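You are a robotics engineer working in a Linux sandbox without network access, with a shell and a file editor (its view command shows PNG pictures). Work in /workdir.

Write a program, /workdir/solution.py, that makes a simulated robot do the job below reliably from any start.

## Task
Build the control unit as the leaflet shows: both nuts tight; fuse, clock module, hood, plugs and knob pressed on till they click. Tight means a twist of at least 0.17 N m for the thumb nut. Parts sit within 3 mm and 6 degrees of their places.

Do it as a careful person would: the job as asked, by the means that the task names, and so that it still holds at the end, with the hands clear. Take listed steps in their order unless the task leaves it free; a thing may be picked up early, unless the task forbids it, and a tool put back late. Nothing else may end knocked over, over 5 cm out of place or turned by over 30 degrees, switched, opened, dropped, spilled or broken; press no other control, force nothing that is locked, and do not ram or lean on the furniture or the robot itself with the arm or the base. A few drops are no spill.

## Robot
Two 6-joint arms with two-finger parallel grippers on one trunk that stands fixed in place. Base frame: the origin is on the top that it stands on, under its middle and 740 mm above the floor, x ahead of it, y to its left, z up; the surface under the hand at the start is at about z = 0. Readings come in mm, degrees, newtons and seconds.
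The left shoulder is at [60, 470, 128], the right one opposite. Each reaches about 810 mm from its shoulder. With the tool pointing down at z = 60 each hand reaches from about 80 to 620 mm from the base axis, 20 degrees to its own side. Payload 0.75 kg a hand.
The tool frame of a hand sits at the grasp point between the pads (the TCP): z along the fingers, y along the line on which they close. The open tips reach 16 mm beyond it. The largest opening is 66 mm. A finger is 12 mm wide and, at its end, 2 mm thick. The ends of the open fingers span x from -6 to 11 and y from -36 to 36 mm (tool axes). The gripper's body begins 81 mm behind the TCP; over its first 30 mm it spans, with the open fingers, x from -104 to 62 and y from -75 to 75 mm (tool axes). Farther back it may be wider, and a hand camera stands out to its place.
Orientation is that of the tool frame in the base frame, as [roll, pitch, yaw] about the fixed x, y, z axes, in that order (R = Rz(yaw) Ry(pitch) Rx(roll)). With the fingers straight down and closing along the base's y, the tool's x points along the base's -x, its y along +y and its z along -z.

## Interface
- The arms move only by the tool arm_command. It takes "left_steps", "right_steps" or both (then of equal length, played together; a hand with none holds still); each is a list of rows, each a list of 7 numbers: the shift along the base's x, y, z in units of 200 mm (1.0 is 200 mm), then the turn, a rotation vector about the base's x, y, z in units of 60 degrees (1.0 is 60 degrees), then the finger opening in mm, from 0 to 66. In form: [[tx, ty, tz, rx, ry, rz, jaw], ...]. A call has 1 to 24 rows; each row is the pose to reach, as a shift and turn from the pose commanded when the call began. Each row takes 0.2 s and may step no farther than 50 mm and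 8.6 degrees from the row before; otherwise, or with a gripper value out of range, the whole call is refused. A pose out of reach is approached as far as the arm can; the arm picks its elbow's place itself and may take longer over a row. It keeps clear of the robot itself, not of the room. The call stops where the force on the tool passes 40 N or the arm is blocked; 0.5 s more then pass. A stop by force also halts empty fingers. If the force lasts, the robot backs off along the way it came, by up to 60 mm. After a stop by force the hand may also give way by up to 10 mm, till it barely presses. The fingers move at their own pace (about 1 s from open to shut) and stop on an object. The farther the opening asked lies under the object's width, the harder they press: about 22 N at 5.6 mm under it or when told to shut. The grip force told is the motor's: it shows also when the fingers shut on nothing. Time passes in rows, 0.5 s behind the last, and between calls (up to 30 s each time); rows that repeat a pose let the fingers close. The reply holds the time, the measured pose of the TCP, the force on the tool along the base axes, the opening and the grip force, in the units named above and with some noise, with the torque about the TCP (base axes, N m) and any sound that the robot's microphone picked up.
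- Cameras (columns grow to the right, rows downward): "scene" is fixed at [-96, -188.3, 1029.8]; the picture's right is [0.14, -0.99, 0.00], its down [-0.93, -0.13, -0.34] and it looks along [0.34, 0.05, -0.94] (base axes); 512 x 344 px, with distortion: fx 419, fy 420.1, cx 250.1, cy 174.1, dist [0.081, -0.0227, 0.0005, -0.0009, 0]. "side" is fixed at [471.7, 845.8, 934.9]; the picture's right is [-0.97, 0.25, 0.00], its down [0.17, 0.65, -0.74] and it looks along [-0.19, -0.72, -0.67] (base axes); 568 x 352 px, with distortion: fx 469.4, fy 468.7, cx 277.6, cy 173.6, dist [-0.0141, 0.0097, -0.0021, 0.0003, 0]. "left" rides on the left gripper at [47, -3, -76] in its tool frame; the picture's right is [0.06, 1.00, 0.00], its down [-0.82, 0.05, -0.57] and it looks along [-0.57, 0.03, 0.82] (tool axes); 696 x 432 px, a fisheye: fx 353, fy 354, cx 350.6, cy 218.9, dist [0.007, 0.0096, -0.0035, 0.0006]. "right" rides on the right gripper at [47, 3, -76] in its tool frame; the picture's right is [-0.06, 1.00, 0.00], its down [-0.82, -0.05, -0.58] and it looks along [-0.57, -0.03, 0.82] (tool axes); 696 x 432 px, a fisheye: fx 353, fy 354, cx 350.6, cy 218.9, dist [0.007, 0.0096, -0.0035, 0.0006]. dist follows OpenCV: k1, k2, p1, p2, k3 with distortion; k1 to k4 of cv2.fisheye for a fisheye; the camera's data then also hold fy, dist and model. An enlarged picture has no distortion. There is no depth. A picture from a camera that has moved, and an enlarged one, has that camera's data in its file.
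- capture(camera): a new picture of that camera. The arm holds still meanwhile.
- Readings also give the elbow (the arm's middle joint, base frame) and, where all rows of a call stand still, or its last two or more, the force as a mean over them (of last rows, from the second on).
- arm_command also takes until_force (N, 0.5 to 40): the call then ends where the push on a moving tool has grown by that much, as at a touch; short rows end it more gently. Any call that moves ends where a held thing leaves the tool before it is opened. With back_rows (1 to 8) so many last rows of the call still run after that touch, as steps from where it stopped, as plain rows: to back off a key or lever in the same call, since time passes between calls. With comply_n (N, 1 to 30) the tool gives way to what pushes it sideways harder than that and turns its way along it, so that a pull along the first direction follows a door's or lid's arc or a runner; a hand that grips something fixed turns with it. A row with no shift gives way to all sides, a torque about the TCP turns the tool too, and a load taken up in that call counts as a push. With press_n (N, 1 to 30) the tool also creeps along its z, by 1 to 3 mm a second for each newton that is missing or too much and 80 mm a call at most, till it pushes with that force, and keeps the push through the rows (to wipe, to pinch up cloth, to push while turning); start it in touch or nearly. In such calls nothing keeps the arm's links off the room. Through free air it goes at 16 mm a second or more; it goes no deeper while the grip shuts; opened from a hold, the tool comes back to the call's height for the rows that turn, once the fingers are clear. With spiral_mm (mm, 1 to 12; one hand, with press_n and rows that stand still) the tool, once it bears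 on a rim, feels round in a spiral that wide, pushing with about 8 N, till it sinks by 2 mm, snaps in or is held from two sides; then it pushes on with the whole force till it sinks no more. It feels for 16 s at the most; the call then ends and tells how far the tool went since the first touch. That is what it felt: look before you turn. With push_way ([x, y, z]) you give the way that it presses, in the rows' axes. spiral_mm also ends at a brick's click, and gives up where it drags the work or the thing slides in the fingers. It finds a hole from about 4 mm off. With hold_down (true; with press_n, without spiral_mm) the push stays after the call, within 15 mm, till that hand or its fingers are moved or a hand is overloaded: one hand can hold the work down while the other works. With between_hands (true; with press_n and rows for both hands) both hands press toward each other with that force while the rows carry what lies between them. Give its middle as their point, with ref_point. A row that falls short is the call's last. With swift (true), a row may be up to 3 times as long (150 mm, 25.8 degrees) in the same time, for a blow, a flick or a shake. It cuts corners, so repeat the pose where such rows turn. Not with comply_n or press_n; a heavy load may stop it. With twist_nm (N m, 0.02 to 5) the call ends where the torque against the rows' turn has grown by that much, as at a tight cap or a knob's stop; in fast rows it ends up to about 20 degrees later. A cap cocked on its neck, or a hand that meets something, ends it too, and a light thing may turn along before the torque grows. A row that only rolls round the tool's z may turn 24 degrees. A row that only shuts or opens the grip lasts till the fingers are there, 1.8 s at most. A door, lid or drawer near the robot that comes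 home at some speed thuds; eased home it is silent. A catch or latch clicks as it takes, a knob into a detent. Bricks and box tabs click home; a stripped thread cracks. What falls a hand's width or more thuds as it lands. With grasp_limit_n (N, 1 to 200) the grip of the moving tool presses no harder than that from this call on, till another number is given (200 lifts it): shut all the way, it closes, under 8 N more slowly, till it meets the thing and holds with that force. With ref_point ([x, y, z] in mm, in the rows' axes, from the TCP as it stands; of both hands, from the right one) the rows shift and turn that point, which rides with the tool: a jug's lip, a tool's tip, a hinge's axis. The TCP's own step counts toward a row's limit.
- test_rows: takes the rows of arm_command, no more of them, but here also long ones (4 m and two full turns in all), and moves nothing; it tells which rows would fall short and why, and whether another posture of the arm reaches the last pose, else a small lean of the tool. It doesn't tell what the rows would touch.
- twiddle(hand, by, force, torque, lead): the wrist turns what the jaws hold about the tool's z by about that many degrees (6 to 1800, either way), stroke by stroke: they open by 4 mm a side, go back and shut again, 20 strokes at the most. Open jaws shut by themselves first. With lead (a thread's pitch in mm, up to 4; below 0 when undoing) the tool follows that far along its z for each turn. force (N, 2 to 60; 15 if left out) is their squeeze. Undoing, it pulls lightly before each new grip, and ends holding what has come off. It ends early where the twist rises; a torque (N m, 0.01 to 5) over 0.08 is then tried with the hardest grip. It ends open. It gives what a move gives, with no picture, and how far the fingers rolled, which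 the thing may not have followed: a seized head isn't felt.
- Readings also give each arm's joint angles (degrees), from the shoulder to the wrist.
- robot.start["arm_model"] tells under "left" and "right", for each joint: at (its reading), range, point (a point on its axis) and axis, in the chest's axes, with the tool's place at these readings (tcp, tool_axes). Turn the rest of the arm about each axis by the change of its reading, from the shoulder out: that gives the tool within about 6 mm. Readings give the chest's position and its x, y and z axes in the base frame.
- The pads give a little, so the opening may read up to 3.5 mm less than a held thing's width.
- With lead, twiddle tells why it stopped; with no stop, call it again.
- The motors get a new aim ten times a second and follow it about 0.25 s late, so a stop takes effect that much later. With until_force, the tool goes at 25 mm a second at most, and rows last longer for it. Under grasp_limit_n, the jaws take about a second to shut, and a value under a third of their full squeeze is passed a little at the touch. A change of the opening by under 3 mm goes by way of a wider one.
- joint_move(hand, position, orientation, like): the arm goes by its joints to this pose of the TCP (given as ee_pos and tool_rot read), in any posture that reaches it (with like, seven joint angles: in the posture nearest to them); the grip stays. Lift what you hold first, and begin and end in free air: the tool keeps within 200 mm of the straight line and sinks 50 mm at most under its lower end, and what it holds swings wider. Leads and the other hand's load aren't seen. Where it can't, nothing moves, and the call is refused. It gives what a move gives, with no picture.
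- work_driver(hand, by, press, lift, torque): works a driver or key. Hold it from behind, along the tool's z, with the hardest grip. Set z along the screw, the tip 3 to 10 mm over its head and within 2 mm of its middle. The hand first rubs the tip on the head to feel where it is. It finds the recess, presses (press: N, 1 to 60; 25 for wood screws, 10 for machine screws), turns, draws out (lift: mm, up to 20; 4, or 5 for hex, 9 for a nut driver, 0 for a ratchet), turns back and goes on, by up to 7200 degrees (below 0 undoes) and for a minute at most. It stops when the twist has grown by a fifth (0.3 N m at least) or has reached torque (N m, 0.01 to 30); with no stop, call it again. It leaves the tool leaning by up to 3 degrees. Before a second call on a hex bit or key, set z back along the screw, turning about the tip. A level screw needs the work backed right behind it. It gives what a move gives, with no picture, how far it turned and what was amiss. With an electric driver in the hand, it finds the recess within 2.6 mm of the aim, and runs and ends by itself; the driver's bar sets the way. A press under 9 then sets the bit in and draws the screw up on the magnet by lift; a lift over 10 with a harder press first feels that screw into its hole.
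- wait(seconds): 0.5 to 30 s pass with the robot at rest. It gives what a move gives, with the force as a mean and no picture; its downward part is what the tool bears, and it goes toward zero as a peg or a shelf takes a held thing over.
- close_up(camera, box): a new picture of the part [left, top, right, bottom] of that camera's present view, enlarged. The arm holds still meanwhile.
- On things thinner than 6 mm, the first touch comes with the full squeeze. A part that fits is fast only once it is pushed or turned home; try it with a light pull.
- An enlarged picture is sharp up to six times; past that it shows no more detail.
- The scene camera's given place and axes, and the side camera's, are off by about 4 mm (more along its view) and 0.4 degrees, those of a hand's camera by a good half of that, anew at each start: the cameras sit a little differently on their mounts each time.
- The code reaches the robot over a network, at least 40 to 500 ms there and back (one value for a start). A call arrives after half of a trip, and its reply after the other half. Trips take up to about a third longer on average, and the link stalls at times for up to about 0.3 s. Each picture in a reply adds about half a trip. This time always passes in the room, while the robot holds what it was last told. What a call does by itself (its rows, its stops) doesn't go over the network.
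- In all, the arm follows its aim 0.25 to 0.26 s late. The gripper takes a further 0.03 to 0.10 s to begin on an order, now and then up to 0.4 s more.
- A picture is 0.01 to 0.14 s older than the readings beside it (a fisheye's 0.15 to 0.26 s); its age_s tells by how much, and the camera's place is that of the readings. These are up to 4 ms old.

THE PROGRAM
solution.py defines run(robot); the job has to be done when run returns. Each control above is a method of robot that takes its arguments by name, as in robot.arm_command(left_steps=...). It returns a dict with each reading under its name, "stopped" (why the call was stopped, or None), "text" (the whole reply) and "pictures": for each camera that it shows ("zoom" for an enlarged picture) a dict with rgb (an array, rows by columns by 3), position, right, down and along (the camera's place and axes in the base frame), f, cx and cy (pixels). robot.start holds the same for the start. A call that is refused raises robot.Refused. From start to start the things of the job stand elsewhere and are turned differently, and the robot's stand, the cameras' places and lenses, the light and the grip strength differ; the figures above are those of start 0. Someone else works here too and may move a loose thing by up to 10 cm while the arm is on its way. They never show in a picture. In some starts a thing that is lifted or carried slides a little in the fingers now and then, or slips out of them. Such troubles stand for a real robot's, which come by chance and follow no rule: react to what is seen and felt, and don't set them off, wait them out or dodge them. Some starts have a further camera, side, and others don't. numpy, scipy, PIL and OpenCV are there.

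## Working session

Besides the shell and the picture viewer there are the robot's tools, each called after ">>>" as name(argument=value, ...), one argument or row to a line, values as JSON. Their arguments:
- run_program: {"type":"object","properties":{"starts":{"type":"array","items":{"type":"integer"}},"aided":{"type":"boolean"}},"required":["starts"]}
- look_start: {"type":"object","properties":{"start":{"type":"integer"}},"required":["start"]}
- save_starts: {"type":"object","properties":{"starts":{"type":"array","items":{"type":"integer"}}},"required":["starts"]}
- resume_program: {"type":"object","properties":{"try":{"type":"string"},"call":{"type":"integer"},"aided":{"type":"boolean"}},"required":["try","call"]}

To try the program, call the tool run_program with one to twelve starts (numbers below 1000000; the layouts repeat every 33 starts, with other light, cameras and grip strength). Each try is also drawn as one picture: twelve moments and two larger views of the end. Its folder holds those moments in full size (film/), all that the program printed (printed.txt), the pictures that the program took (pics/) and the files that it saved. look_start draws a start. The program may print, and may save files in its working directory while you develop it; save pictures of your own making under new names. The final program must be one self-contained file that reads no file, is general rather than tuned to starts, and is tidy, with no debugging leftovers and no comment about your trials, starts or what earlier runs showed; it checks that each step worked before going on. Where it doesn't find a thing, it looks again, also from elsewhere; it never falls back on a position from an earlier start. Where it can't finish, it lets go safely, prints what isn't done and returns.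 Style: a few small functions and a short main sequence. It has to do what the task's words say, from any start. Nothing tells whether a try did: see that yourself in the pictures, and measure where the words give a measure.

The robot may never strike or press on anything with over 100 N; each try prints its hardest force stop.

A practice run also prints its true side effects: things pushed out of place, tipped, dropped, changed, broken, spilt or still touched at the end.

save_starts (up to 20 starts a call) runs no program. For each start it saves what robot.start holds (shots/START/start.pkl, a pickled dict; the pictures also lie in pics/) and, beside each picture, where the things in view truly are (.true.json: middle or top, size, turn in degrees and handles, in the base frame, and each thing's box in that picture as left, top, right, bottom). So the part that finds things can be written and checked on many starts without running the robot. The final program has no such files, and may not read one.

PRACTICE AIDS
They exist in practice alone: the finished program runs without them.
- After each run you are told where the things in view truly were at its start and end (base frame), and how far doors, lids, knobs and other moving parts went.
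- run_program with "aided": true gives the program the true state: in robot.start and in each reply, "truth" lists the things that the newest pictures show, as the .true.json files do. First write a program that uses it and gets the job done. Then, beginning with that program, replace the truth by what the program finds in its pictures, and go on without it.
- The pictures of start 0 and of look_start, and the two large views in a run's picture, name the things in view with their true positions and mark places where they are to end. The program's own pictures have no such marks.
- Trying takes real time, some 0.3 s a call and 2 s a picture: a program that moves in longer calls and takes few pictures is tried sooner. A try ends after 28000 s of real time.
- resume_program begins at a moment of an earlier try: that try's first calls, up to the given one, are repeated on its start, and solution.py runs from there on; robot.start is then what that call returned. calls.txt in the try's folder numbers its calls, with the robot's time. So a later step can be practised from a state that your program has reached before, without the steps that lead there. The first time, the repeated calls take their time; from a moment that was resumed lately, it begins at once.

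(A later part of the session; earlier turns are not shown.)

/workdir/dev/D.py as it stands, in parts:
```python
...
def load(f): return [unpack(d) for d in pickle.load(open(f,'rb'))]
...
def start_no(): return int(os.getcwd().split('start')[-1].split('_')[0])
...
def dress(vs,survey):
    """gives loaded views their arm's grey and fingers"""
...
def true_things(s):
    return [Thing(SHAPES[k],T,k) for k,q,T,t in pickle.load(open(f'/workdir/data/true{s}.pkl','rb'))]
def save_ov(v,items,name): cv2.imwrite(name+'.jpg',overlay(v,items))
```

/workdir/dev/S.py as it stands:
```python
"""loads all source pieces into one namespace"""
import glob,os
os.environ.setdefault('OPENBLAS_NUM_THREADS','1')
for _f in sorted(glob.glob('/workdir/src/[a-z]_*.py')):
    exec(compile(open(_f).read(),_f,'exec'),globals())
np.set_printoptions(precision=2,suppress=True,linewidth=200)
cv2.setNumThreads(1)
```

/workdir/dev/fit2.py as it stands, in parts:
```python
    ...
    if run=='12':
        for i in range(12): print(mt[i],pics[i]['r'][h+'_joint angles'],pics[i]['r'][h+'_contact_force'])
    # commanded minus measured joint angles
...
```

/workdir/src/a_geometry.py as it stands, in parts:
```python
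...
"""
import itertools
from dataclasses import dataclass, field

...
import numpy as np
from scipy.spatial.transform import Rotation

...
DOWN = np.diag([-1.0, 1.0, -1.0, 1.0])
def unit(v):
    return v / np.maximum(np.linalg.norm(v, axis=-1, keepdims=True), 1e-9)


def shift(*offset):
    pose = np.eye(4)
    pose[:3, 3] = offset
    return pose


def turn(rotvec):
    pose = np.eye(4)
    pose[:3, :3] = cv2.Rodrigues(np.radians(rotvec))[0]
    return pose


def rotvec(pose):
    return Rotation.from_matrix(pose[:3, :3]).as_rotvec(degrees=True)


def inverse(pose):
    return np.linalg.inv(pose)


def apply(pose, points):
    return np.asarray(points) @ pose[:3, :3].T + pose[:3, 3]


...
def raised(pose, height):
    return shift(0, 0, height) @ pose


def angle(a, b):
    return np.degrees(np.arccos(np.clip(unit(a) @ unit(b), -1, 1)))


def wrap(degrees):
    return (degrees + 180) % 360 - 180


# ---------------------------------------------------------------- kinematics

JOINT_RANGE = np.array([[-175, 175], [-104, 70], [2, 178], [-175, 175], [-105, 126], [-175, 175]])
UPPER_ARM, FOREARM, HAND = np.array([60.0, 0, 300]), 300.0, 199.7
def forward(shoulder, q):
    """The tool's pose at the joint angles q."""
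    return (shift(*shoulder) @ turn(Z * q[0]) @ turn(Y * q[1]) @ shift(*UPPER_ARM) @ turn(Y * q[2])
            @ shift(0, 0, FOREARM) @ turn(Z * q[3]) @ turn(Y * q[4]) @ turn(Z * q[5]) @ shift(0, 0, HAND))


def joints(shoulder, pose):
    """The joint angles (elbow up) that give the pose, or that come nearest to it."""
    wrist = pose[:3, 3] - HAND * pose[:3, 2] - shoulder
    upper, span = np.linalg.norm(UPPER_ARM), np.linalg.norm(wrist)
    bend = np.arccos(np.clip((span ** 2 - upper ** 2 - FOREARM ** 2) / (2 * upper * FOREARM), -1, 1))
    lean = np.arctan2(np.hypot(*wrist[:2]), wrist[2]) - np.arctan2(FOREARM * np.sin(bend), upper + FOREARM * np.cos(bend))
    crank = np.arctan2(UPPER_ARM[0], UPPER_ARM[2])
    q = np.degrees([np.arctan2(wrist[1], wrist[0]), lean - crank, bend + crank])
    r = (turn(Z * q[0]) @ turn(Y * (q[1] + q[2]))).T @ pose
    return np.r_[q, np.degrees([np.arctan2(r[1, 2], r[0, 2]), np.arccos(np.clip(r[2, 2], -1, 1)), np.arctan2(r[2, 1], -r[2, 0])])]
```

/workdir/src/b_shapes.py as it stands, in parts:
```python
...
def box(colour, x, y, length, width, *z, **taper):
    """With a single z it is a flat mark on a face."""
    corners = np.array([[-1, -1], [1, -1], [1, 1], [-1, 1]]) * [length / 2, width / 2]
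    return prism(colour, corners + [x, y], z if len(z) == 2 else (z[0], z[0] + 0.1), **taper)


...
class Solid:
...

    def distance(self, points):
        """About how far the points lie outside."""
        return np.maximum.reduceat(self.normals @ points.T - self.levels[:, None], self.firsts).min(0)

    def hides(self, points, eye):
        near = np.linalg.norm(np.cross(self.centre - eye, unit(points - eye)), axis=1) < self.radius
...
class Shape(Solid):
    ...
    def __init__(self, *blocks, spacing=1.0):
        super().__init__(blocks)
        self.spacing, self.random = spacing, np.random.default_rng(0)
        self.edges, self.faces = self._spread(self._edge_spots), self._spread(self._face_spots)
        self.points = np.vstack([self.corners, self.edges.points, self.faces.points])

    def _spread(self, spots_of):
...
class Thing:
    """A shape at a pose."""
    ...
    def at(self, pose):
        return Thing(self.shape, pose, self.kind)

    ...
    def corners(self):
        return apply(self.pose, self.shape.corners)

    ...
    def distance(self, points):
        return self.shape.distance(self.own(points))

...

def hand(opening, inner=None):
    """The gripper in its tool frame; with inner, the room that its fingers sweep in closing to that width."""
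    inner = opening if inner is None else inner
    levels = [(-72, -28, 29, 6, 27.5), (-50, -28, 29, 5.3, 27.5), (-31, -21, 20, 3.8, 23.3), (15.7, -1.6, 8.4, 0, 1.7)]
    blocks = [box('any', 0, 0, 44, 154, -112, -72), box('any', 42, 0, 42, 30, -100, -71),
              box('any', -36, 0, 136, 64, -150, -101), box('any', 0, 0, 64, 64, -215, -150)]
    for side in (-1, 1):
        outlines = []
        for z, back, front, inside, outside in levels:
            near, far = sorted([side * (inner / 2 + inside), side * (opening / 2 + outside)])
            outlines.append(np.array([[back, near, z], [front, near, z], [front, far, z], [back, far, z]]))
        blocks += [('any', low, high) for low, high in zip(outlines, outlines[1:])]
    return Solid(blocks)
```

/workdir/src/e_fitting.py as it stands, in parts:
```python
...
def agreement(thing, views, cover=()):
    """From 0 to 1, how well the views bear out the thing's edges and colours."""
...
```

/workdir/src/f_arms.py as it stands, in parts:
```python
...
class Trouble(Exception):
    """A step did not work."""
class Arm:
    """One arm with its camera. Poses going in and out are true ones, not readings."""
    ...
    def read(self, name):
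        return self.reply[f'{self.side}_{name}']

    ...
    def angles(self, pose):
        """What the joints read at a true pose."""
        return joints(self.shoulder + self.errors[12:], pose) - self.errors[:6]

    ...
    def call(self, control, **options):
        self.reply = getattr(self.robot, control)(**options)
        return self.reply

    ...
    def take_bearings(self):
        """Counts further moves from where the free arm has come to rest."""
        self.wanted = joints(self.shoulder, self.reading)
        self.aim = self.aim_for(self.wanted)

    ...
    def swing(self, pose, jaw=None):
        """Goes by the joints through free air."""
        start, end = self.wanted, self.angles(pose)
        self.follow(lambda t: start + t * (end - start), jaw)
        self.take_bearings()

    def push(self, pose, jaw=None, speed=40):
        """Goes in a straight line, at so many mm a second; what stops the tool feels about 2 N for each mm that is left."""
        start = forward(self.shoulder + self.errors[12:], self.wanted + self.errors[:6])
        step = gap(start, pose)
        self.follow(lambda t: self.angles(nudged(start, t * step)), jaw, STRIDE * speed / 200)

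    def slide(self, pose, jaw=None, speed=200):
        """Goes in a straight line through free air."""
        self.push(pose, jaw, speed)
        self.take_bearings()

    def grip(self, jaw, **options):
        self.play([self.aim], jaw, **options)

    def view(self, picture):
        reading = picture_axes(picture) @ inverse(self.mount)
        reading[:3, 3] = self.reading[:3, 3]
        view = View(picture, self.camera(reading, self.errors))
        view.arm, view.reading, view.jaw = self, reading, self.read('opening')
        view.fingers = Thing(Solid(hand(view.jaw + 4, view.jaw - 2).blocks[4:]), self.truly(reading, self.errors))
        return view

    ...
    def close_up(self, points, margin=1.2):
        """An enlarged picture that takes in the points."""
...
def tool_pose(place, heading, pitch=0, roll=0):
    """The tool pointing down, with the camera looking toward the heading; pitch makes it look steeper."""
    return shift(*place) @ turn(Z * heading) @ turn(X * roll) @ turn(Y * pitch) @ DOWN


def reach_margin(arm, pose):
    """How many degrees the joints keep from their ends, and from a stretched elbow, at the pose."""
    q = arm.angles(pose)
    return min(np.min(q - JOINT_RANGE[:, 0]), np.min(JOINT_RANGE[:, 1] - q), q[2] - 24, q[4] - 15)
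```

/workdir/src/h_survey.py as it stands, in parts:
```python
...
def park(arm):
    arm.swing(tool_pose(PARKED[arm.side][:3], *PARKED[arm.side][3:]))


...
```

View /workdir/pics/m1.png

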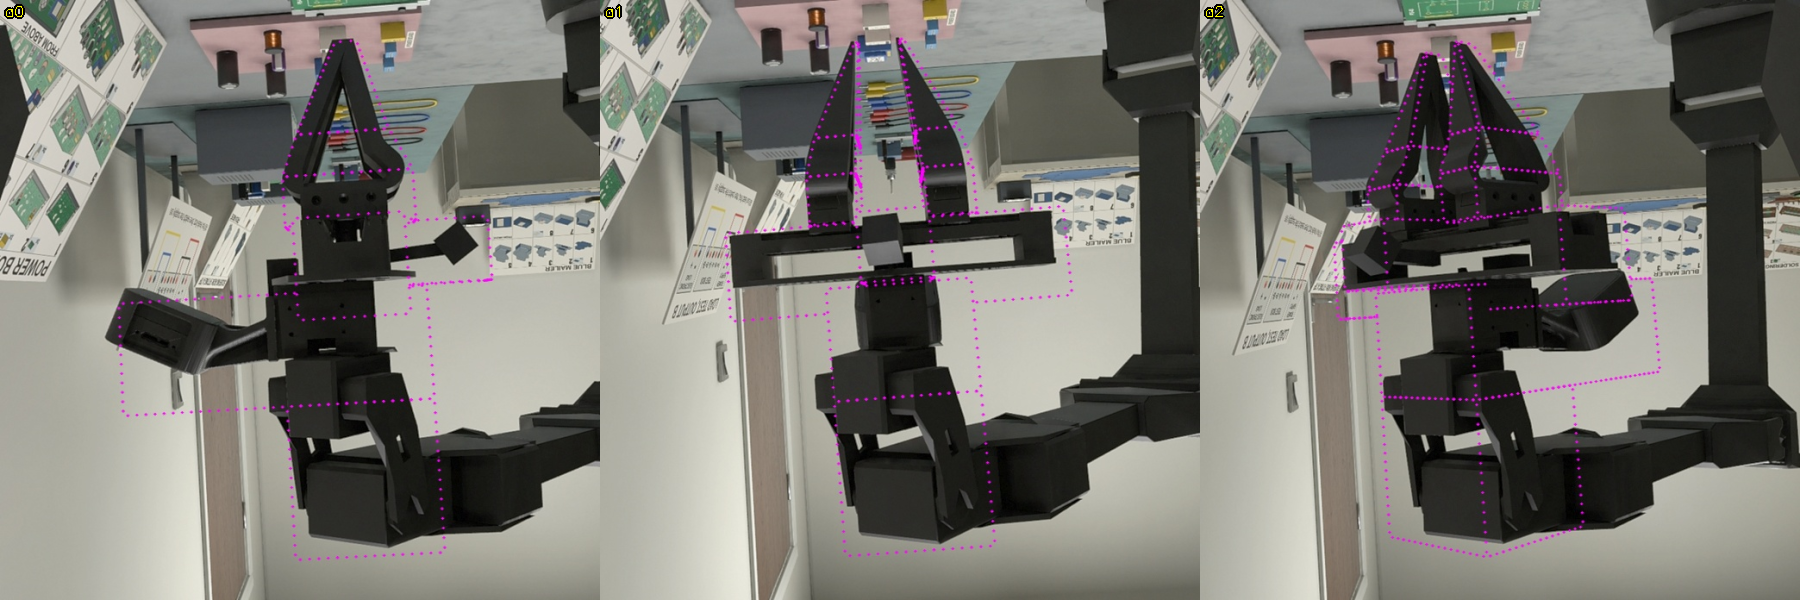

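```bash
cd /workdir
python - <<'E'
def sub(f,a,b,c=1):
    s=open(f).read(); assert a in s,(f,a); open(f,'w').write(s.replace(a,b) if c==0 else s.replace(a,b,c))
sub('src/a_geometry.py','import itertools\n','import functools\nimport itertools\n')
sub('src/a_geometry.py','(2 * upper * FOREARM), -1, 1))','(2 * upper * FOREARM), -1, 0.98))')
sub('src/a_geometry.py','''def angle(a, b):
    return np.degrees(np.arccos(np.clip(unit(a) @ unit(b), -1, 1)))
''','''def angle(a, b):
    return np.degrees(np.arccos(np.clip(unit(a) @ unit(b), -1, 1)))


def align(a, b):
    """The least turn that takes one direction to the other."""
    return turn(angle(a, b) * unit(np.cross(a, b + 1e-6 * X)))
''')
sub('src/b_shapes.py','def hand(opening, inner=None):','@functools.cache\ndef hand(opening, inner):')
sub('src/b_shapes.py','''with inner, the room that its fingers sweep in closing to that width."""
    inner = opening if inner is None else inner
''','''with the room that its fingers sweep in closing to the inner width."""
''')
sub('src/b_shapes.py','in its tool frame; with the','in its tool frame, with the')
sub('src/b_shapes.py','''[box('any', 0, 0, 44, 154, -112, -72), box('any', 42, 0, 42, 30, -100, -71),
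              box('any', -36, 0, 136, 64, -150, -101), box('any', 0, 0, 64, 64, -215, -150)]''','''[box('any', 0, 0, 50, 158, -104, -69), box('any', 42, 0, 48, 30, -100, -74, taper=(-9, 0)),
              box('any', -66, 0, 96, 54, -135, -93, taper=(-14, 0)), box('any', 0, 0, 70, 70, -225, -96)]''')
sub('src/f_arms.py','hand(view.jaw + 4, view.jaw - 2)','hand(round(view.jaw) + 4, round(view.jaw) - 2)')
E
cat > src/i_planning.py <<'E'


# ---------------------------------------------------------------- planning a move

# Where a part may be pinched: the point, the direction of closing (none for any diameter) and the width.
GRIPS = {
    'supply board': [((-32, 3, 10), X, 23.7), ((-32, 3, 10), Y, 21.8)],
    'logic board': [((38, 6, 9.5), X, 15.8), ((38, 6, 9.5), Y, 18.4)],
    'display board': [((-16, -10, 13), X, 31.6), ((-15, 1.6, 12), Y, 37.9)],
    'hood': [((0, 0, 64), Y, 58)],
    'spacer': [((0, 0, 14), None, 14), ((0, 0, 11), Z, 22)],
    'nut': [((0, 0, 10), None, 23.8)],
    'knob': [((0, 0, 9), None, 21.7), ((0, 0, 8), Z, 16)],
    'fuse': [((0, 0, 15), X, 18.7), ((0, 0, 15), Y, 4.8)],
    'clock module': [((0, 0, 14), Y, 13.5), ((0, 0, 14), X, 23.4)],
    'green plug': [((0, 0, 19.5), Y, 12.6), ((0, 0, 19.5), X, 23.6)],
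    'orange plug': [((0, 0, 19.5), Y, 12.6), ((0, 0, 19.5), X, 18.5)],
}
PAD = np.array([3.4, 0, 10.5])  # in the tool's axes; the pad reaches 5 mm farther to the tip and to each side
TILTS = (0, 12, 25, 35, 45, 55, 70, 90, 110, 125, 135, 145, 160)
STEEPEST, TRAVEL_HEIGHT = 57, 120


@dataclass
class Grasp:
    """The tool's pose in the axes of the thing that it holds."""
    arm: Arm
    pose: np.ndarray
    width: float
    opening: float
    cost: float


def spins(kind):
    """The turns about its own z after which a part looks the same."""
    return range(0, 360, 15 if kind in ROUND else 360 if SHAPES[kind].radius > 30 else 180)


def ends(kind):
    return [np.eye(4), shift(0, 0, 22) @ turn(Y * 180)] if kind == 'spacer' else [np.eye(4)]


def lean(tool):
    """How awkwardly the tool leans."""
    return angle(-tool[:3, 2], Z) / 15 + abs(tool[2, 1]) * 12


def pinches(thing):
    """Poses of the tool that pinch the thing from above, with the widths."""
    level = unit(np.cross(Z + 1e-6 * X, thing.pose[:3, 2])) @ thing.pose[:3, :3]
    for (point, closing, width), end in itertools.product(GRIPS[thing.kind], ends(thing.kind)):
        for spin in range(0, 360, 15 if closing is None else 180):
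            across = turn(Z * spin)[:3, :3] @ level if closing is None else closing * np.cos(np.radians(spin))
            above = unit(thing.pose[2, :3] * [1, 1, 0]) if closing is Z else end[:3, 2]
            frame = shift(*apply(end, point))
            frame[:3, :3] = np.c_[np.cross(across, above), across, above]
            for tilt in {*TILTS, *-np.array(TILTS), 180} if abs(across @ thing.pose[2, :3]) < 0.6 else ():
                tool = thing.pose @ frame @ turn(Y * tilt) @ DOWN @ shift(*-PAD)
                if angle(-tool[:3, 2], Z) < STEEPEST:
                    yield tool, width


def room(tool, solid, points):
    """How far the hand stays from the points as it comes straight down to the pose."""
    near = points[np.linalg.norm(points[:, :2] - apply(tool, -80 * Z)[:2], axis=1) < 150]
    local = np.vstack([Thing(solid, raised(tool, height)).own(near) for height in (0, 12, 30, 60)])
    local = local[(abs(local - solid.centre) < solid.size / 2 + 6).all(1)]
    return solid.distance(local).min(initial=6)


def strain(arm, *poses):
    """A cost for running the joints near their ends and far along."""
    margin = min(reach_margin(arm, raised(pose, height)) for pose in poses for height in (0, 40))
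    travel = sum(abs(arm.angles(a) - arm.angles(b)).max() for a, b in zip(poses, poses[1:]))
    return np.inf if margin < 3 else 12 / margin + travel / 150


def grasps(thing, arms, points, spare):
    """The ways to pick the thing up with so much room to spare, the handiest first."""
    own, floor, found = thing.points, thing.corners[:, 2].min(), []
    for (tool, width), arm in itertools.product(pinches(thing), arms):
        cost = lean(tool) + strain(arm, tool) + abs(arm.angles(tool) - arm.wanted).max() / 200
        lowest = Thing(hand(width, width), tool).corners[:, 2].min()
        for margin, extra in itertools.product((12, 7), (0, 2, 4)) if cost < np.inf else ():
            lift, opening = max(floor + 0.6 - lowest, 0) + extra, min(width + margin, 66)
            solid, pose = hand(opening, width + 2), raised(tool, lift)
            bites = lift * max(abs(tool[2, 0]), abs(tool[2, 2])) < 4.5
            if bites and room(pose, solid, points) > spare and solid.distance(apply(inverse(pose), own)).min() > 0.3:
                found.append(Grasp(arm, inverse(thing.pose) @ pose, width, opening, cost + extra / 3 + 6 / margin))
                break
    return sorted(found, key=lambda grasp: grasp.cost)


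def best_move(thing, options, points, spare):
    """Of the options, each a grasp with a pose for the thing and a cost, the cheapest that the hand has room for."""
    rated = [(cost + grasp.cost + 1.5 * lean(pose @ grasp.pose) + strain(grasp.arm, thing.pose @ grasp.pose, pose @ grasp.pose), grasp, pose)
             for grasp, pose, cost in options if angle(-(pose @ grasp.pose)[:3, 2], Z) < STEEPEST]
    for cost, grasp, pose in sorted(rated, key=lambda option: option[0]):
        tool, solid = pose @ grasp.pose, hand(grasp.width + 6, grasp.width)
        low = Thing(solid, tool).corners[:, 2].min() < thing.at(pose).corners[:, 2].min() + 0.5
        if cost < np.inf and not low and room(tool, solid, points) > spare:
            yield grasp, pose


def mountings(thing, ways, goal):
    for grasp, end, spin in itertools.product(ways, ends(thing.kind), spins(thing.kind)):
        if thing.kind != 'nut' or grasp.pose[2, 2] < -0.999:
            yield grasp, goal @ turn(Z * spin) @ end, 0


def turns_left(kind, up):
    """How many quarter turns a part that rests with this direction up still needs."""
    tilt = angle(up, Z)
    return round((abs(tilt - 90) if kind == 'fuse' else min(tilt, 180 - tilt) if kind == 'spacer' else tilt) / 90)


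def settings_down(thing, ways, spots):
    """Ways to lay the thing on a free spot, the more upright the better."""
    for grasp in ways:
        side = np.cross(grasp.pose[:3, 1], Z)
        ups = [Z, -Z, side, -side] if side.any() else [-grasp.pose[:3, 2]]
        for up in ups:
            rests = SHAPES[thing.kind].radius < 30 if turns_left(thing.kind, up) else True
            if rests and angle(up, -grasp.pose[:3, 2]) < STEEPEST and (thing.kind != 'fuse' or abs(up[1]) > 0.9):
                for (rank, spot), heading in itertools.product(enumerate(spots), range(0, 360, 45)):
                    pose = turn(Z * heading) @ align(up, Z) @ shift(*-thing.shape.centre)
                    pose = shift(*spot - Z * thing.at(pose).corners[:, 2].min()) @ pose
                    yield grasp, pose, 20 * turns_left(thing.kind, up) + rank / 3
E
cat > src/j_bench.py <<'E'


# ---------------------------------------------------------------- the bench

class Bench:
    """The arms and what is known of the things. The unit is the base with all that has been put on it."""

    def __init__(self, robot):
        self.arms = [Arm(robot, side) for side in ('left', 'right')]
        self.loose, self.furniture, self.unit = [], [], []
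        self.cloud, self.floor, self.busy = np.zeros((0, 3)), 0, None

    @property
    def things(self):
        return self.loose + self.furniture + self.unit

    def obstacles(self, but=None):
        return np.vstack([self.cloud] + [thing.points for thing in self.things if thing is not but])

    def free_spots(self, thing, count=6):
        """Open places that both arms reach, apart from each other."""
        grid = np.stack(np.meshgrid(np.arange(100, 420, 10), np.arange(-200, 120, 10), [self.floor]), -1).reshape(-1, 3)
        clear = cKDTree(self.obstacles(thing)[:, :2]).query(grid[:, :2])[0] - thing.shape.radius
        reach = np.max([np.linalg.norm(grid - arm.shoulder, axis=1) for arm in self.arms], axis=0)
        worth = np.where((clear > 8) & (np.hypot(*grid[:, :2].T) > 150), np.minimum(clear, 45) - np.maximum(reach - 500, 0) / 4, -np.inf)
        spots = []
        while len(spots) < count and worth.max() > -np.inf:
            spots.append(grid[worth.argmax()])
            worth[np.linalg.norm(grid - spots[-1], axis=1) < 50] = -np.inf
        return spots

    def mounting(self, thing, goal, points, spare):
        return next(best_move(thing, mountings(thing, grasps(thing, self.arms, points, spare), goal), points, spare), None)

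    def plan(self, thing, goal):
        """A grasp, the pose to take the thing to, and whether that is the goal or only a spot to grasp it anew."""
        points = self.obstacles(thing)
        for spare in (2, 0.4, -1.5):
            move = self.mounting(thing, goal, points, spare)
            if move:
                return *move, True
            options = settings_down(thing, grasps(thing, self.arms, points, spare)[:24], self.free_spots(thing))
            for grasp, pose in itertools.islice(best_move(thing, options, points, 2), 12):
                nearer = turns_left(thing.kind, pose[2, :3]) < turns_left(thing.kind, thing.pose[2, :3])
                if nearer or np.linalg.norm(thing.at(pose).centre - thing.centre) > 30 and (
                        turns_left(thing.kind, pose[2, :3]) or self.mounting(thing.at(pose), goal, points, spare)):
                    return grasp, pose, False
        raise Trouble(f'there is no way to grasp the {thing.kind}')

    def lift(self, arm, held=None):
        """Raises the hand, and what it holds, above everything on the bench."""
        rise = self.headroom(arm.pose, held)
        if rise > 8:
            arm.slide(raised(arm.pose, rise))

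    def headroom(self, tool, held=None):
        parts = [Thing(hand(66, 66), np.eye(4))] + ([held] if held else [])
        return max(TRAVEL_HEIGHT - min(apply(tool, part.corners)[:, 2].min() for part in parts), 0)

    def go(self, arm, pose, jaw=None, held=None):
        """Up, across and down to the pose. What is held is given in the tool's axes."""
        if self.busy not in (arm, None):
            self.lift(self.busy)
            park(self.busy)
        self.busy = arm
        self.lift(arm, held)
        rise = self.headroom(pose, held)
        arm.swing(raised(pose, rise), jaw)
        if rise > 0:
            arm.slide(pose)

    def look(self, arm, points, count=2, tool=None, jaw=None):
        """Enlarged pictures of the points from several sides, with the hand turned about as the given tool."""
        middle, views = (points.min(0) + points.max(0)) / 2, []
        height = max(TRAVEL_HEIGHT + 18, points[:, 2].max() + 0.5 * np.ptp(points, axis=0).max())
        wanted = arm.wanted if tool is None else arm.angles(tool)
        for offset in [(-10, 45), (-10, -45), (-70, 0), (10, 0)][:count]:
            poses = [tool_pose([*middle[:2], height], heading, pitch) @ shift(-offset[0], offset[1], 0)
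                     for heading in range(0, 360, 15) for pitch in (0, -12, 12)]
            pose = min(poses, key=lambda p: lean(p) + min(strain(arm, p), 99 - reach_margin(arm, p)) + abs(arm.angles(p) - wanted).max() / 40)
            self.go(arm, pose, jaw)
            views.append(arm.close_up(points, 1.2 + 25 / np.ptp(points, axis=0).max()))
        return views
E
sed -i 's/^from scipy.spatial.transform import Rotation/from scipy.spatial import cKDTree\nfrom scipy.spatial.transform import Rotation/' src/a_geometry.py
cat >> dev/D.py <<'E'
class FakeRobot:
    def __init__(s,n): s.start=pickle.load(open(f'/workdir/shots/{n}/start.pkl','rb'))
def quick_bench(robot,n=None):
    n=start_no() if n is None else n
    B=Bench(robot); sv=load(f'/workdir/data/survey{n}.pkl'); dress(sv,sv)
    for a,e in zip(B.arms,pickle.load(open(f'/workdir/data/errors{n}.pkl','rb'))):
        a.errors=e; a.grey=[v.arm.grey for v in sv if v.side==a.side][0]
    W=true_things(n); B.unit=[t for t in W if t.kind=='base']; B.loose=[t for t in W if t.kind!='base']; B.floor=B.unit[0].pose[2,3]; B.views=sv
    return B
E
cat > dev/t_plan.py <<'E'
import sys; sys.path[:0]=['/workdir/dev']
from D import *
STEPS_=[('supply board',(0,0,15)),('fuse',(8,3,17.4)),('spacer',(-62,3,16.6)),('spacer',(62,3,16.6)),('logic board',(0,0,38.6)),('clock module',(4,3,41.4)),('spacer',(-62,3,40.2)),('spacer',(62,3,40.2)),('display board',(0,0,62.2)),('nut',(-62,3,63.8)),('nut',(62,3,63.8)),('hood',(0,0,6.6)),('green plug',(-15,14,72)),('orange plug',(19,14,72)),('knob',(19,-11,84))]
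for s in map(int,sys.argv[1:]):
    B=quick_bench(FakeRobot(s),s); out=[]; t0=time.time()
    for kind,p in STEPS_:
        goal=B.unit[0].pose@shift(*p); c=[t for t in B.loose if t.kind==kind]; txt=kind[:3]+':'
        if not c: B.unit.append(Thing(SHAPES[kind],goal,kind)); continue
        t=c[0]
        for i in range(4):
            try: g,pose,final=B.plan(t,goal)
            except Trouble as e: txt+='FAIL'; break
            txt+='%s%d/%d%s'%(g.arm.side[0],angle(-(t.pose@g.pose)[:3,2],Z),angle(-(pose@g.pose)[:3,2],Z),'' if final else '>'); t.pose=pose
            if final: break
        B.loose.remove(t); B.unit.append(t.at(goal)); out.append(txt)
    print(s,'%.0fs'%(time.time()-t0),' '.join(out),flush=True)
E
python dev/t_plan.py 0 4 2>&1 | tail -20
```

```text
Still running in the background as job /tmp/bash_jobs.1000/f8635bd7b706 (pid 3089).
```

```bash
kill -- -$(cat /tmp/bash_jobs.1000/f8635bd7b706/pid); cd /workdir; python - <<'E'
import sys; sys.path[:0]=['/workdir/dev']
from D import *
import timeit
B=quick_bench(FakeRobot(0),0); A=B.arms[1]; T=tool_pose((300,-100,30),20); P=B.obstacles(); print(len(P))
for n,f in dict(turn=lambda:turn(Z*3),angle=lambda:angle(X,Z),joints=lambda:A.angles(T),fw=lambda:forward(A.shoulder,np.ones(6)),strain=lambda:strain(A,T),room=lambda:room(T,hand(30,20),P),cross=lambda:np.cross(X,Y),lean=lambda:lean(T)).items(): print(n,timeit.timeit(f,number=200)/200*1e3,'ms')
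for t in B.loose: print(t.kind,len(list(pinches(t))),len(t.points))
E
```

```text
40280
turn 0.07849991000057344 ms
angle 0.04458299999896553 ms
joints 0.32091213000057905 ms
fw 0.5744188949984164 ms
strain 0.7676673900004971 ms
room 21.717167014999177 ms
cross 0.05593522999788547 ms
lean 0.04789750000327331 ms
supply board 44 3566
logic board 44 3058
display board 42 4273
spacer 480 1359
spacer 480 1359
spacer 480 1359
spacer 480 1359
nut 262 1712
nut 258 1712
fuse 18 749
clock module 42 1340
green plug 44 2129
orange plug 44 1740
knob 246 1717
hood 22 4801
```

```bash
cd /workdir; python - <<'E'
def sub(f,a,b,c=1):
    s=open(f).read(); assert a in s,(f,a); open(f,'w').write(s.replace(a,b) if c==0 else s.replace(a,b,c))
def between(f,a,b,new):
    s=open(f).read(); i=s.index(a); j=s.index(b,i) if b else len(s); open(f,'w').write(s[:i]+new+s[j:])
between('src/a_geometry.py','def turn(','def rotvec','''def turn(rotvec):
    pose = np.tile(np.eye(4), np.shape(rotvec)[:-1] + (1, 1))
    pose[..., :3, :3] = Rotation.from_rotvec(rotvec, degrees=True).as_matrix()
    return pose


''')
between('src/a_geometry.py','def joints(',None,'''def joints(shoulder, pose):
    """The joint angles (elbow up) that give a pose, or a stack of poses, or that come nearest."""
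    x, y, z = (pose[..., :3, 3] - HAND * pose[..., :3, 2] - shoulder).T
    upper, crank = np.linalg.norm(UPPER_ARM), np.arctan2(UPPER_ARM[0], UPPER_ARM[2])
    bend = np.arccos(np.clip((x ** 2 + y ** 2 + z ** 2 - upper ** 2 - FOREARM ** 2) / (2 * upper * FOREARM), -1, 0.98))
    slope = np.arctan2(np.hypot(x, y), z) - np.arctan2(FOREARM * np.sin(bend), upper + FOREARM * np.cos(bend))
    waist = np.arctan2(y, x)
    r = (turn(-np.degrees(slope + bend)[..., None] * Y) @ turn(-np.degrees(waist)[..., None] * Z) @ pose).T
    wrist = np.arctan2(r[2, 1], r[2, 0]), np.arccos(np.clip(r[2, 2], -1, 1)), np.arctan2(r[1, 2], -r[0, 2])
    return np.degrees([waist, slope - crank, bend + crank, *wrist]).T
''')
between('src/f_arms.py','def reach_margin',None,'''def reach_margin(q):
    """How many degrees the joints keep from their ends, and from a stretched elbow or wrist."""
    return np.minimum(q - JOINT_RANGE[:, 0], JOINT_RANGE[:, 1] - q).min(-1)
''')
sub('src/a_geometry.py','[2, 178], [-175, 175], [-105, 126]','[24, 178], [-175, 175], [15, 126]')
sub('src/b_shapes.py','''    def distance(self, points):
        """About how far the points lie outside."""
        return np.maximum.reduceat(self.normals @ points.T - self.levels[:, None], self.firsts).min(0)

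''','')
sub('src/b_shapes.py','''    def distance(self, points):
        return self.shape.distance(self.own(points))
''','''    @functools.cached_property
    def relief(self):
        """The corner of a grid of whole mm under the thing, and the height of its top at each point of that."""
        low, high = np.floor(self.corners.min(0)).astype(int), np.ceil(self.corners.max(0)).astype(int)
        grid = np.stack(np.mgrid[low[0]:high[0] + 1, low[1]:high[1] + 1, 0:1], -1)[:, :, 0]
        slopes = self.shape.normals @ self.pose[2, :3] + 1e-7
        heights = np.float32((self.shape.levels - self.own(grid) @ self.shape.normals.T) / slopes)
        tops = np.minimum.reduceat(np.where(slopes > 0, heights, np.inf), self.shape.firsts, axis=2)
        bottoms = np.maximum.reduceat(np.where(slopes < 0, heights, -np.inf), self.shape.firsts, axis=2)
        return low[:2], np.where(tops > bottoms, tops, -np.inf).max(2)
''')
sub('src/b_shapes.py','''    @property
    def points(self):
        return apply(self.pose, self.shape.points)

''','')
sub('src/b_shapes.py','''        self.points = np.vstack([self.corners, self.edges.points, self.faces.points])
''','')
sub('src/b_shapes.py','(15.7, -1.6, 8.4, 0, 1.7)]','(0, -8.5, 12.3, 1.3, 9), (15.5, -1.6, 8.4, 0, 1.7)]')
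open('src/b_shapes.py','a').write('''

@functools.cache
def hand_points(opening, inner):
    """Points all over the gripper, closer together at the fingertips."""
    points = []
    for _, low, high in hand(opening, inner).blocks:
        corners = np.array([low, high])[:, [[0, 1], [3, 2]]]
        steps = [np.linspace(0, 1, 2 + int(size / (1.5 if high[0, 2] > 0 else 5))) for size in np.ptp(corners, axis=(0, 1, 2))]
        x, y, z = (np.c_[1 - t, t] for t in steps)
        surface = np.pad(np.zeros([len(t) - 2 for t in steps], bool), 1, constant_values=True)
        points.append(np.einsum('ic,jb,ka,abcd->ijkd', x, y, z, corners)[surface])
    return np.vstack(points)
''')
between('src/i_planning.py','def spins(',None,'''class Relief:
    """How high things stand on the bench, mm by mm."""
    CORNER, SIZE = np.array([-300, -900]), (1200, 1600)

    def __init__(self, things, floor):
        self.heights = np.full(self.SIZE, floor, np.float32)
        for corner, tops in [thing.relief for thing in things]:
            i, j = corner - self.CORNER
            part = self.heights[i:i + tops.shape[0], j:j + tops.shape[1]]
            np.maximum(part, tops, out=part)
        self.widened = [cv2.dilate(self.heights, np.ones((size, size))) for size in (1, 3, 5, 7)]

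    def cells(self, points):
        return tuple(np.clip(np.rint(points[:, :2] - self.CORNER), 0, np.array(self.SIZE) - 1).astype(int).T)

    def clears(self, points, spare):
        """Whether the points can come straight down to where they are, with so many mm to spare on all sides."""
        return (points[:, 2] - self.widened[max(spare, 0)][self.cells(points)]).min() > min(spare, 0)


def spins(kind):
    """The turns after which a part looks the same."""
    ends = [np.eye(4), shift(0, 0, 22) @ turn(Y * 180)] if kind == 'spacer' else [np.eye(4)]
    step = 15 if kind in ROUND else 360 if SHAPES[kind].radius > 30 else 180
    return np.array([turn(Z * spin) @ end for spin in range(0, 360, step) for end in ends])


def lean(tools):
    """How awkwardly the tool leans."""
    tilt = angle(tools[..., :3, 2], -Z)
    return np.where(tilt < STEEPEST, tilt / 15 + 12 * abs(tools[..., 2, 1]), np.inf)


def strain(arm, tools, start):
    """A cost for running the joints near their ends, and far from the angles at the start."""
    q = arm.angles(tools)
    margin = np.minimum(reach_margin(q), reach_margin(arm.angles(raised(tools, 40))))
    return np.where(margin > 3, 12 / np.maximum(margin, 3) + abs(q - start).max(-1) / 150, np.inf)


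@functools.cache
def pinches(kind):
    """Poses of the tool, in the part's axes, that pinch it, and the widths."""
    tilts = [tilt for tilt in range(-179, 181) if abs(tilt) in TILTS[:3 if SHAPES[kind].radius > 30 else None]]
    found = []
    for point, closing, width in GRIPS[kind]:
        across = [turn(Z * spin)[:3, 1] for spin in range(0, 360, 15)] if closing is None else [closing, -closing]
        for way, tilt in itertools.product(across, tilts):
            found.append((shift(*point) @ align(Y, way) @ turn(Y * tilt) @ DOWN @ shift(*-PAD), width))
    return tuple(map(np.array, zip(*found)))


def grasps(thing, arms, relief, spare):
    """The ways to pick the thing up with so much room to spare, the handiest first."""
    poses, widths = pinches(thing.kind)
    up, floor, found = thing.pose[2, :3], thing.corners[:, 2].min(), []
    tools = thing.pose @ turn(Z * np.degrees(np.arctan2(up[1], up[0])) * (thing.kind in ROUND)) @ poses
    costs = lean(tools) + np.array([strain(arm, tools, arm.wanted) for arm in arms])
    for i in np.flatnonzero((costs.min(0) < np.inf) & (abs(tools[:, 2, 1]) < 0.6)):
        for margin, extra in itertools.product((12, 7), (0, 2, 4)):
            opening = min(widths[i] + margin, 66)
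            points = apply(tools[i], hand_points(opening, widths[i]))
            lift = max(floor + 0.6 - points[:, 2].min(), 0) + extra
            if lift * abs(tools[i, 2, :3]).max() < 4.5 and relief.clears(points + Z * lift, spare):
                pose = inverse(thing.pose) @ raised(tools[i], lift)
                found += [Grasp(arm, pose, widths[i], opening, cost + extra / 3 + 9 / margin)
                          for arm, cost in zip(arms, costs[:, i]) if cost < np.inf]
                break
    return sorted(found, key=lambda grasp: grasp.cost)


def moves(thing, options, relief, spare):
    """The grasps and poses to leave the thing at that the hand has room for, the cheapest first.

    Each option is a grasp with a stack of poses and their costs.
    """
    rated = []
    for grasp, poses, costs in options:
        tools = poses @ grasp.pose
        costs = costs + grasp.cost + 1.5 * lean(tools) + strain(grasp.arm, tools, grasp.arm.angles(thing.pose @ grasp.pose))
        rated += [(cost, grasp, pose) for cost, pose in zip(costs, poses) if cost < np.inf]
    for _, grasp, pose in sorted(rated, key=lambda option: option[0])[:3000]:
        if relief.clears(apply(pose @ grasp.pose, hand_points(grasp.width + 6, grasp.width)), spare):
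            yield grasp, pose


def mountings(thing, ways, goal):
    """A nut has to be held along its axis, to be turned."""
    poses = goal @ spins(thing.kind)
    return [(grasp, poses, 0) for grasp in ways if thing.kind != 'nut' or grasp.pose[2, 2] < -0.999]


def turns_left(kind, up):
    """How many quarter turns a part that rests with this direction up still needs."""
    tilt = angle(up, Z)
    return round((abs(tilt - 90) if kind == 'fuse' else min(tilt, 180 - tilt) if kind == 'spacer' else tilt) / 90)


def settings_down(thing, ways, spots):
    """Ways to lay the thing on a free spot, the more upright the better."""
    for grasp in ways:
        side = np.cross(grasp.pose[:3, 1], Z)
        ups = [Y, -Y] if thing.kind == 'fuse' else [Z] if thing.shape.radius > 30 else [Z, -Z, side, -side]
        for up in ups if abs(grasp.pose[2, 1]) < 0.5 else [-grasp.pose[:3, 2]]:
            if angle(up, -grasp.pose[:3, 2]) < STEEPEST:
                rest = align(up, Z) @ shift(*-thing.shape.centre)
                poses = turn(np.arange(0, 360, 30)[:, None] * Z) @ raised(rest, -thing.at(rest).corners[:, 2].min())
                yield from ((grasp, shift(*spot) @ poses, 20 * turns_left(thing.kind, up) + i / 3) for i, spot in enumerate(spots))
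''')
sub('src/i_planning.py','135, 145, 160)','135, 145, 160, 180)')
sub('src/i_planning.py',"[((-16, -10, 13), X, 31.6), ((-15, 1.6, 12), Y, 37.9)]","[((-15, 1.6, 12), Y, 37.9)]")
sub('src/a_geometry.py','''    return turn(angle(a, b) * unit(np.cross(a, b + 1e-6 * X)))''','''    return turn(angle(a, b) * unit(np.cross(a, b + 1e-6 * X + 1e-7 * Z * (a[0] != 0))))''')
between('src/j_bench.py','    def obstacles','    def lift','''    def relief(self, but=None):
        return Relief([thing for thing in self.things if thing is not but], self.floor)

    def free_spots(self, thing, relief, count=5):
        """Open places that both arms reach, apart from each other."""
        grid = np.stack(np.meshgrid(np.arange(100, 420, 10), np.arange(-200, 120, 10), [self.floor]), -1).reshape(-1, 3)
        clear = cv2.distanceTransform(np.uint8(relief.heights < self.floor + 1), cv2.DIST_L2, 5)[relief.cells(grid)] - thing.shape.radius
        reach = np.max([np.linalg.norm(grid - arm.shoulder, axis=1) for arm in self.arms], axis=0)
        worth = np.where(clear > 8, np.minimum(clear, 45) - np.maximum(reach - 500, 0) / 4, -np.inf)
        spots = []
        while len(spots) < count and worth.max() > -np.inf:
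            spots.append(grid[worth.argmax()])
            worth[np.linalg.norm(grid - spots[-1], axis=1) < 50] = -np.inf
        return spots

    def mounting(self, thing, goal, relief, spare):
        return next(moves(thing, mountings(thing, grasps(thing, self.arms, relief, spare), goal), relief, min(spare, 1)), None)

    def plan(self, thing, goal):
        """A grasp, the pose to take the thing to, and whether that is the goal or only a spot to grasp it anew."""
        relief, left = self.relief(thing), turns_left(thing.kind, thing.pose[2, :3])
        for spare in (2, 0, -3):
            move = self.mounting(thing, goal, relief, spare)
            if move:
                return *move, True
            options = settings_down(thing, grasps(thing, self.arms, relief, spare)[:60], self.free_spots(thing, relief))
            for grasp, pose in itertools.islice(moves(thing, options, relief, 3), 12):
                after = turns_left(thing.kind, pose[2, :3])
                if after < left or after == left > 0 and np.linalg.norm(thing.at(pose).centre - thing.centre) > 30 or (
                        self.mounting(thing.at(pose), goal, relief, 2)):
                    return grasp, pose, False
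        raise Trouble(f'there is no way to grasp the {thing.kind}')

''')
between('src/j_bench.py','            poses = [tool_pose','            self.go(arm','''            poses = np.array([tool_pose([*middle[:2], height], heading, pitch) @ shift(-offset[0], offset[1], 0)
                              for heading in range(0, 360, 15) for pitch in (0, -12, 12)])
            q = arm.angles(poses)
            pose = poses[np.argmin(lean(poses) + np.maximum(8 - reach_margin(q), 0) + abs(q - wanted).max(1) / 40)]
''')
sub('src/a_geometry.py','from scipy.spatial import cKDTree\n','')
sub('src/j_bench.py',"self.cloud, self.floor, self.busy = np.zeros((0, 3)), 0, None","self.floor, self.busy = 0, None")
sub('dev/t_plan.py',"; t.pose=pose\n","; B.loose.remove(t); t=t.at(pose); B.loose.append(t)\n")
E
python - <<'E'
import sys; sys.path[:0]=['/workdir/dev']
from D import *
for a in (X,-X,Y,-Y,Z,-Z):
  for b in (X,-X,Y,-Y,Z,-Z):
    if abs(apply(align(a,b),a)-b).max()>1e-4: print('bad',a,b)
print(align(Y,-Y).round(2))
E
timeout 500 python dev/t_plan.py 0 4 5 11 2>&1 | tail -20
```

```text
[[-1.  0.  0.  0.]
 [-0. -1. -0.  0.]
 [-0.  0.  1.  0.]
 [ 0.  0.  0.  1.]]
0 4s sup:r0/0 fus:r33/55 spa:l0/0 spa:l0/0 log:r0/0 clo:r3/0 spa:r1/0 spa:l0/0 dis:r6/0 nut:l2/0 nut:r2/0 hoo:r0/0 gre:r1/0 ora:l0/0 kno:r4/0
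4 4s sup:r1/0 fus:r37/54 spa:l0/0 spa:l9/12 log:r0/0 clo:l0/0>l34/55 spa:l46/45 spa:r10/11 dis:r5/0 nut:l1/0 nut:r1/0 hoo:r0/0 gre:r0/0 ora:r0/0 kno:r14/0
5 3s sup:r0/0 fus:r0/0>l54/34 spa:r0/0 spa:r0/0 log:r0/0 clo:l7/11 spa:l40/44 spa:l14/11 dis:r2/0 nut:r1/0 nut:r2/0 hoo:r0/0 gre:l26/24 ora:l46/45>r0/0 kno:l9/11
11 5s sup:r0/0 fus:l46/44 spa:l1/0 spa:l13/11 log:r9/0 clo:r3/0 spa:r0/0 spa:r0/0 dis:r0/0 nut:l1/0 nut:l33/55>r44/45>r0/0 hoo:r0/0 gre:r0/0 ora:l12/11 kno:r3/0
```

```bash
cd /workdir; cat > src/k_handling.py <<'E'


# ---------------------------------------------------------------- picking up and setting down

def pick(bench, thing, grasp):
    """Takes the thing; gives it in the tool's axes."""
    arm = grasp.arm
    bench.go(arm, raised(thing.pose @ grasp.pose, 35), grasp.opening)
    view = arm.close_up(thing.corners, 1.5)
    others = [other for other in bench.things if other is not thing]
    seen_now, = fit([thing], [view], 4, others, (3, 3, 0.3, 0.5, 0.5, 3 * (thing.kind not in ROUND) + 0.01))
    log('hover', gap(thing.pose, seen_now.pose), agreement(seen_now, [view], others), pic=(view, [seen_now]))  #DBG
    tool = seen_now.pose @ grasp.pose
    arm.slide(raised(tool, 13), speed=60)
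    arm.slide(tool, speed=30)
    arm.grip(0)
    log('shut', gap(tool, arm.pose), arm.read('opening'), grasp.width)  #DBG
    if abs(arm.read('opening') - grasp.width + 1) > 3:
        raise Trouble(f'the fingers missed the {thing.kind}')
    held = thing.at(shift(*(inverse(arm.pose) @ tool)[:3, 3] * [1, 0, 1]) @ inverse(grasp.pose))
    bench.loose.remove(thing)
    arm.take_bearings()
    arm.slide(raised(arm.pose, 20), speed=50)
    return held


def in_hand(arm, held, view):
    """Where the held thing really sits in the fingers."""
    tool = view.fingers.pose
    thing, = fit([held.at(tool @ held.pose)], [view], 4, spread=(2, 0.7, 1.5, 2, 6, 2), axes=tool)
    log('in hand', gap(held.pose, inverse(tool) @ thing.pose), agreement(thing, [view]), arm.read('opening'))  #DBG
    return held.at(inverse(tool) @ thing.pose)


def set_down(bench, arm, held, pose, width):
    tool = pose @ inverse(held.pose)
    bench.go(arm, raised(tool, 25), held=held)
    view = arm.close_up(apply(arm.pose, held.corners))
    held = in_hand(arm, held, view)
    log('set down', pic=(view, [held.at(arm.pose @ held.pose)]))  #DBG
    tool = pose @ inverse(held.pose)
    arm.slide(raised(tool, 6), speed=50)
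    arm.push(raised(tool, -1.5), speed=20)
    log('down', gap(tool, arm.pose))  #DBG
    arm.grip(width + 10)
    arm.take_bearings()
    arm.slide(raised(arm.pose, 25), speed=50)
    bench.loose.append(held.at(pose))
    return bench.loose[-1]
E
cat >> dev/S.py <<'E'
_pics=[0]
def log(*a,pic=None):
    import D
    if pic is not None:
        _pics[0]+=1; D.save_ov(pic[0],pic[1],'p%03d_%s'%(_pics[0],str(a[0]).replace(' ','_'))); a=a+('[p%d]'%_pics[0],)
    with open('log.txt','a') as f: print(*[('%.2f'%x if isinstance(x,(float,np.floating)) else x.round(1) if isinstance(x,np.ndarray) else x) for x in a],file=f)
E
cat > solution.py <<'E'
import sys,os; sys.path.insert(0,'/workdir/dev')
from D import *
STEPS_=[('supply board',(0,0,15),57,0),('fuse',(8,3,17.4),7,1),('spacer',(-62,3,16.6),55.4,0),('spacer',(62,3,16.6),55.4,0),('logic board',(0,0,38.6),33.4,0),('clock module',(4,3,41.4),6.8,1),('spacer',(-62,3,40.2),31.8,0),('spacer',(62,3,40.2),31.8,0),('display board',(0,0,62.2),9.8,0),('nut',(-62,3,63.8),8.2,2),('nut',(62,3,63.8),8.2,2),('hood',(0,0,6.6),88,1),('green plug',(-15,14,71.8),12.2,1),('orange plug',(19,14,71.8),12.2,1),('knob',(19,-11,84.2),10,1)]
def extra(A): return [l for l in A.reply['text'].split('\n') if not l.startswith(('clock:','left_','right_','chest','left joints','right joints'))]
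def run(robot):
    B=quick_bench(robot)
    for A in B.arms: park(A)
    for kind,p,depth,mode in STEPS_:
        t=min([t for t in B.loose if t.kind==kind],key=lambda t:np.linalg.norm(t.centre-B.unit[0].centre)); log('=====',kind,B.arms[1].reply['clock'])
        while True:
            goal=B.unit[0].pose@shift(*p); g,pose,final=B.plan(t,goal); A=g.arm
            vs=B.look(A,t.corners,2,t.pose@g.pose,g.opening); t2,=fit(fit([t],vs,8),vs,3); log('look',A.side,gap(t.pose,t2.pose),agreement(t2,vs),pic=(vs[1],[t2])); B.loose.remove(t); t=t2; B.loose.append(t)
            g,pose,final=B.plan(t,goal); A=g.arm; held=pick(B,t,g)
            if final: break
            t=set_down(B,A,held,pose,g.width)
        rel=inverse(B.unit[0].pose)@pose; tool=pose@g.pose
        B.go(A,shift(*(turn(Z*0)@tool)[:3,1]*(70 if held.shape.radius>30 else 40)*[1,1,0])@raised(tool,max(depth+14,B.headroom(tool,held))),held=held)
        v0=A.close_up(B.unit[-1].corners if B.unit[-1].shape.radius>30 else B.unit[0].corners); h0=held.at(A.pose@held.pose)
        A.slide(raised(tool,depth+14),speed=100)
        hc=apply(A.pose,held.corners); v=A.close_up(np.vstack([hc,held.at(pose).corners]),1.5); held=in_hand(A,held,v); h=held.at(A.pose@held.pose)
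        v0.fingers=Thing(v0.fingers.shape,v0.fingers.pose)
        u=fit(B.unit,[v0,v],4,[h,h0],(3,3,1,.3,.3,3)); log('unit',gap(B.unit[0].pose,u[0].pose),pic=(v,[h,*u])); B.unit=u
        pose=u[0].pose@rel; tool=pose@inverse(held.pose)
        for z in(7,2.5): A.slide(raised(tool,depth+z),speed=30); log('near',gap(raised(tool,depth+z),A.pose))
        rep=lambda tag:log(tag,gap(tool,A.pose),A.read('contact_force'),A.read('opening'),extra(A))
        if mode==2:
            A.push(raised(tool,depth-4),speed=20); rep('on')
            for k in range(4):
                A.call('twiddle',hand=A.side,by=1800,force=15,torque=0.2,lead=1.0); rep('tw'); log(A.reply['clock'],A.read('torque'))
                if 'ris' in str(extra(A)) or 'torque' in str(extra(A)) or 'tight' in str(extra(A)): break
            A.ways=np.zeros(6); A.jaw=36; A.take_bearings()
        else:
            for z in([depth-6,depth/2-3,-3] if depth>20 else [depth-4,-3])+([-6,-9,-12] if mode else []):
                A.push(raised(tool,z),speed=30); rep('in %.0f'%z)
                if 'click' in A.reply['text']: break
            A.push(raised(tool,0),speed=40); A.grip(g.width+8); A.take_bearings()
        A.slide(raised(A.pose,25),speed=60); 
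        vs=B.look(A,held.at(pose).corners if held.shape.radius>30 else apply(pose,held.shape.corners*2.5),2); placed=held.at(pose)
        B.unit=fit(B.unit+[placed],vs,4,(),(3,3,1,.3,.3,3)); placed=B.unit.pop(); q,=fit(fit([placed],vs,8,B.unit),vs,3,B.unit)
        log('placed',gap(rel,inverse(B.unit[0].pose)@q.pose),agreement(q,vs,B.unit),pic=(vs[0],[q,*B.unit])); B.unit.append(placed)
E
(sleep 100; top -b -n 2 -d 5 | grep -A6 'PID' | tail -7 > /tmp/top.txt) >/dev/null 2>&1 &
```

```text
(no output)
```

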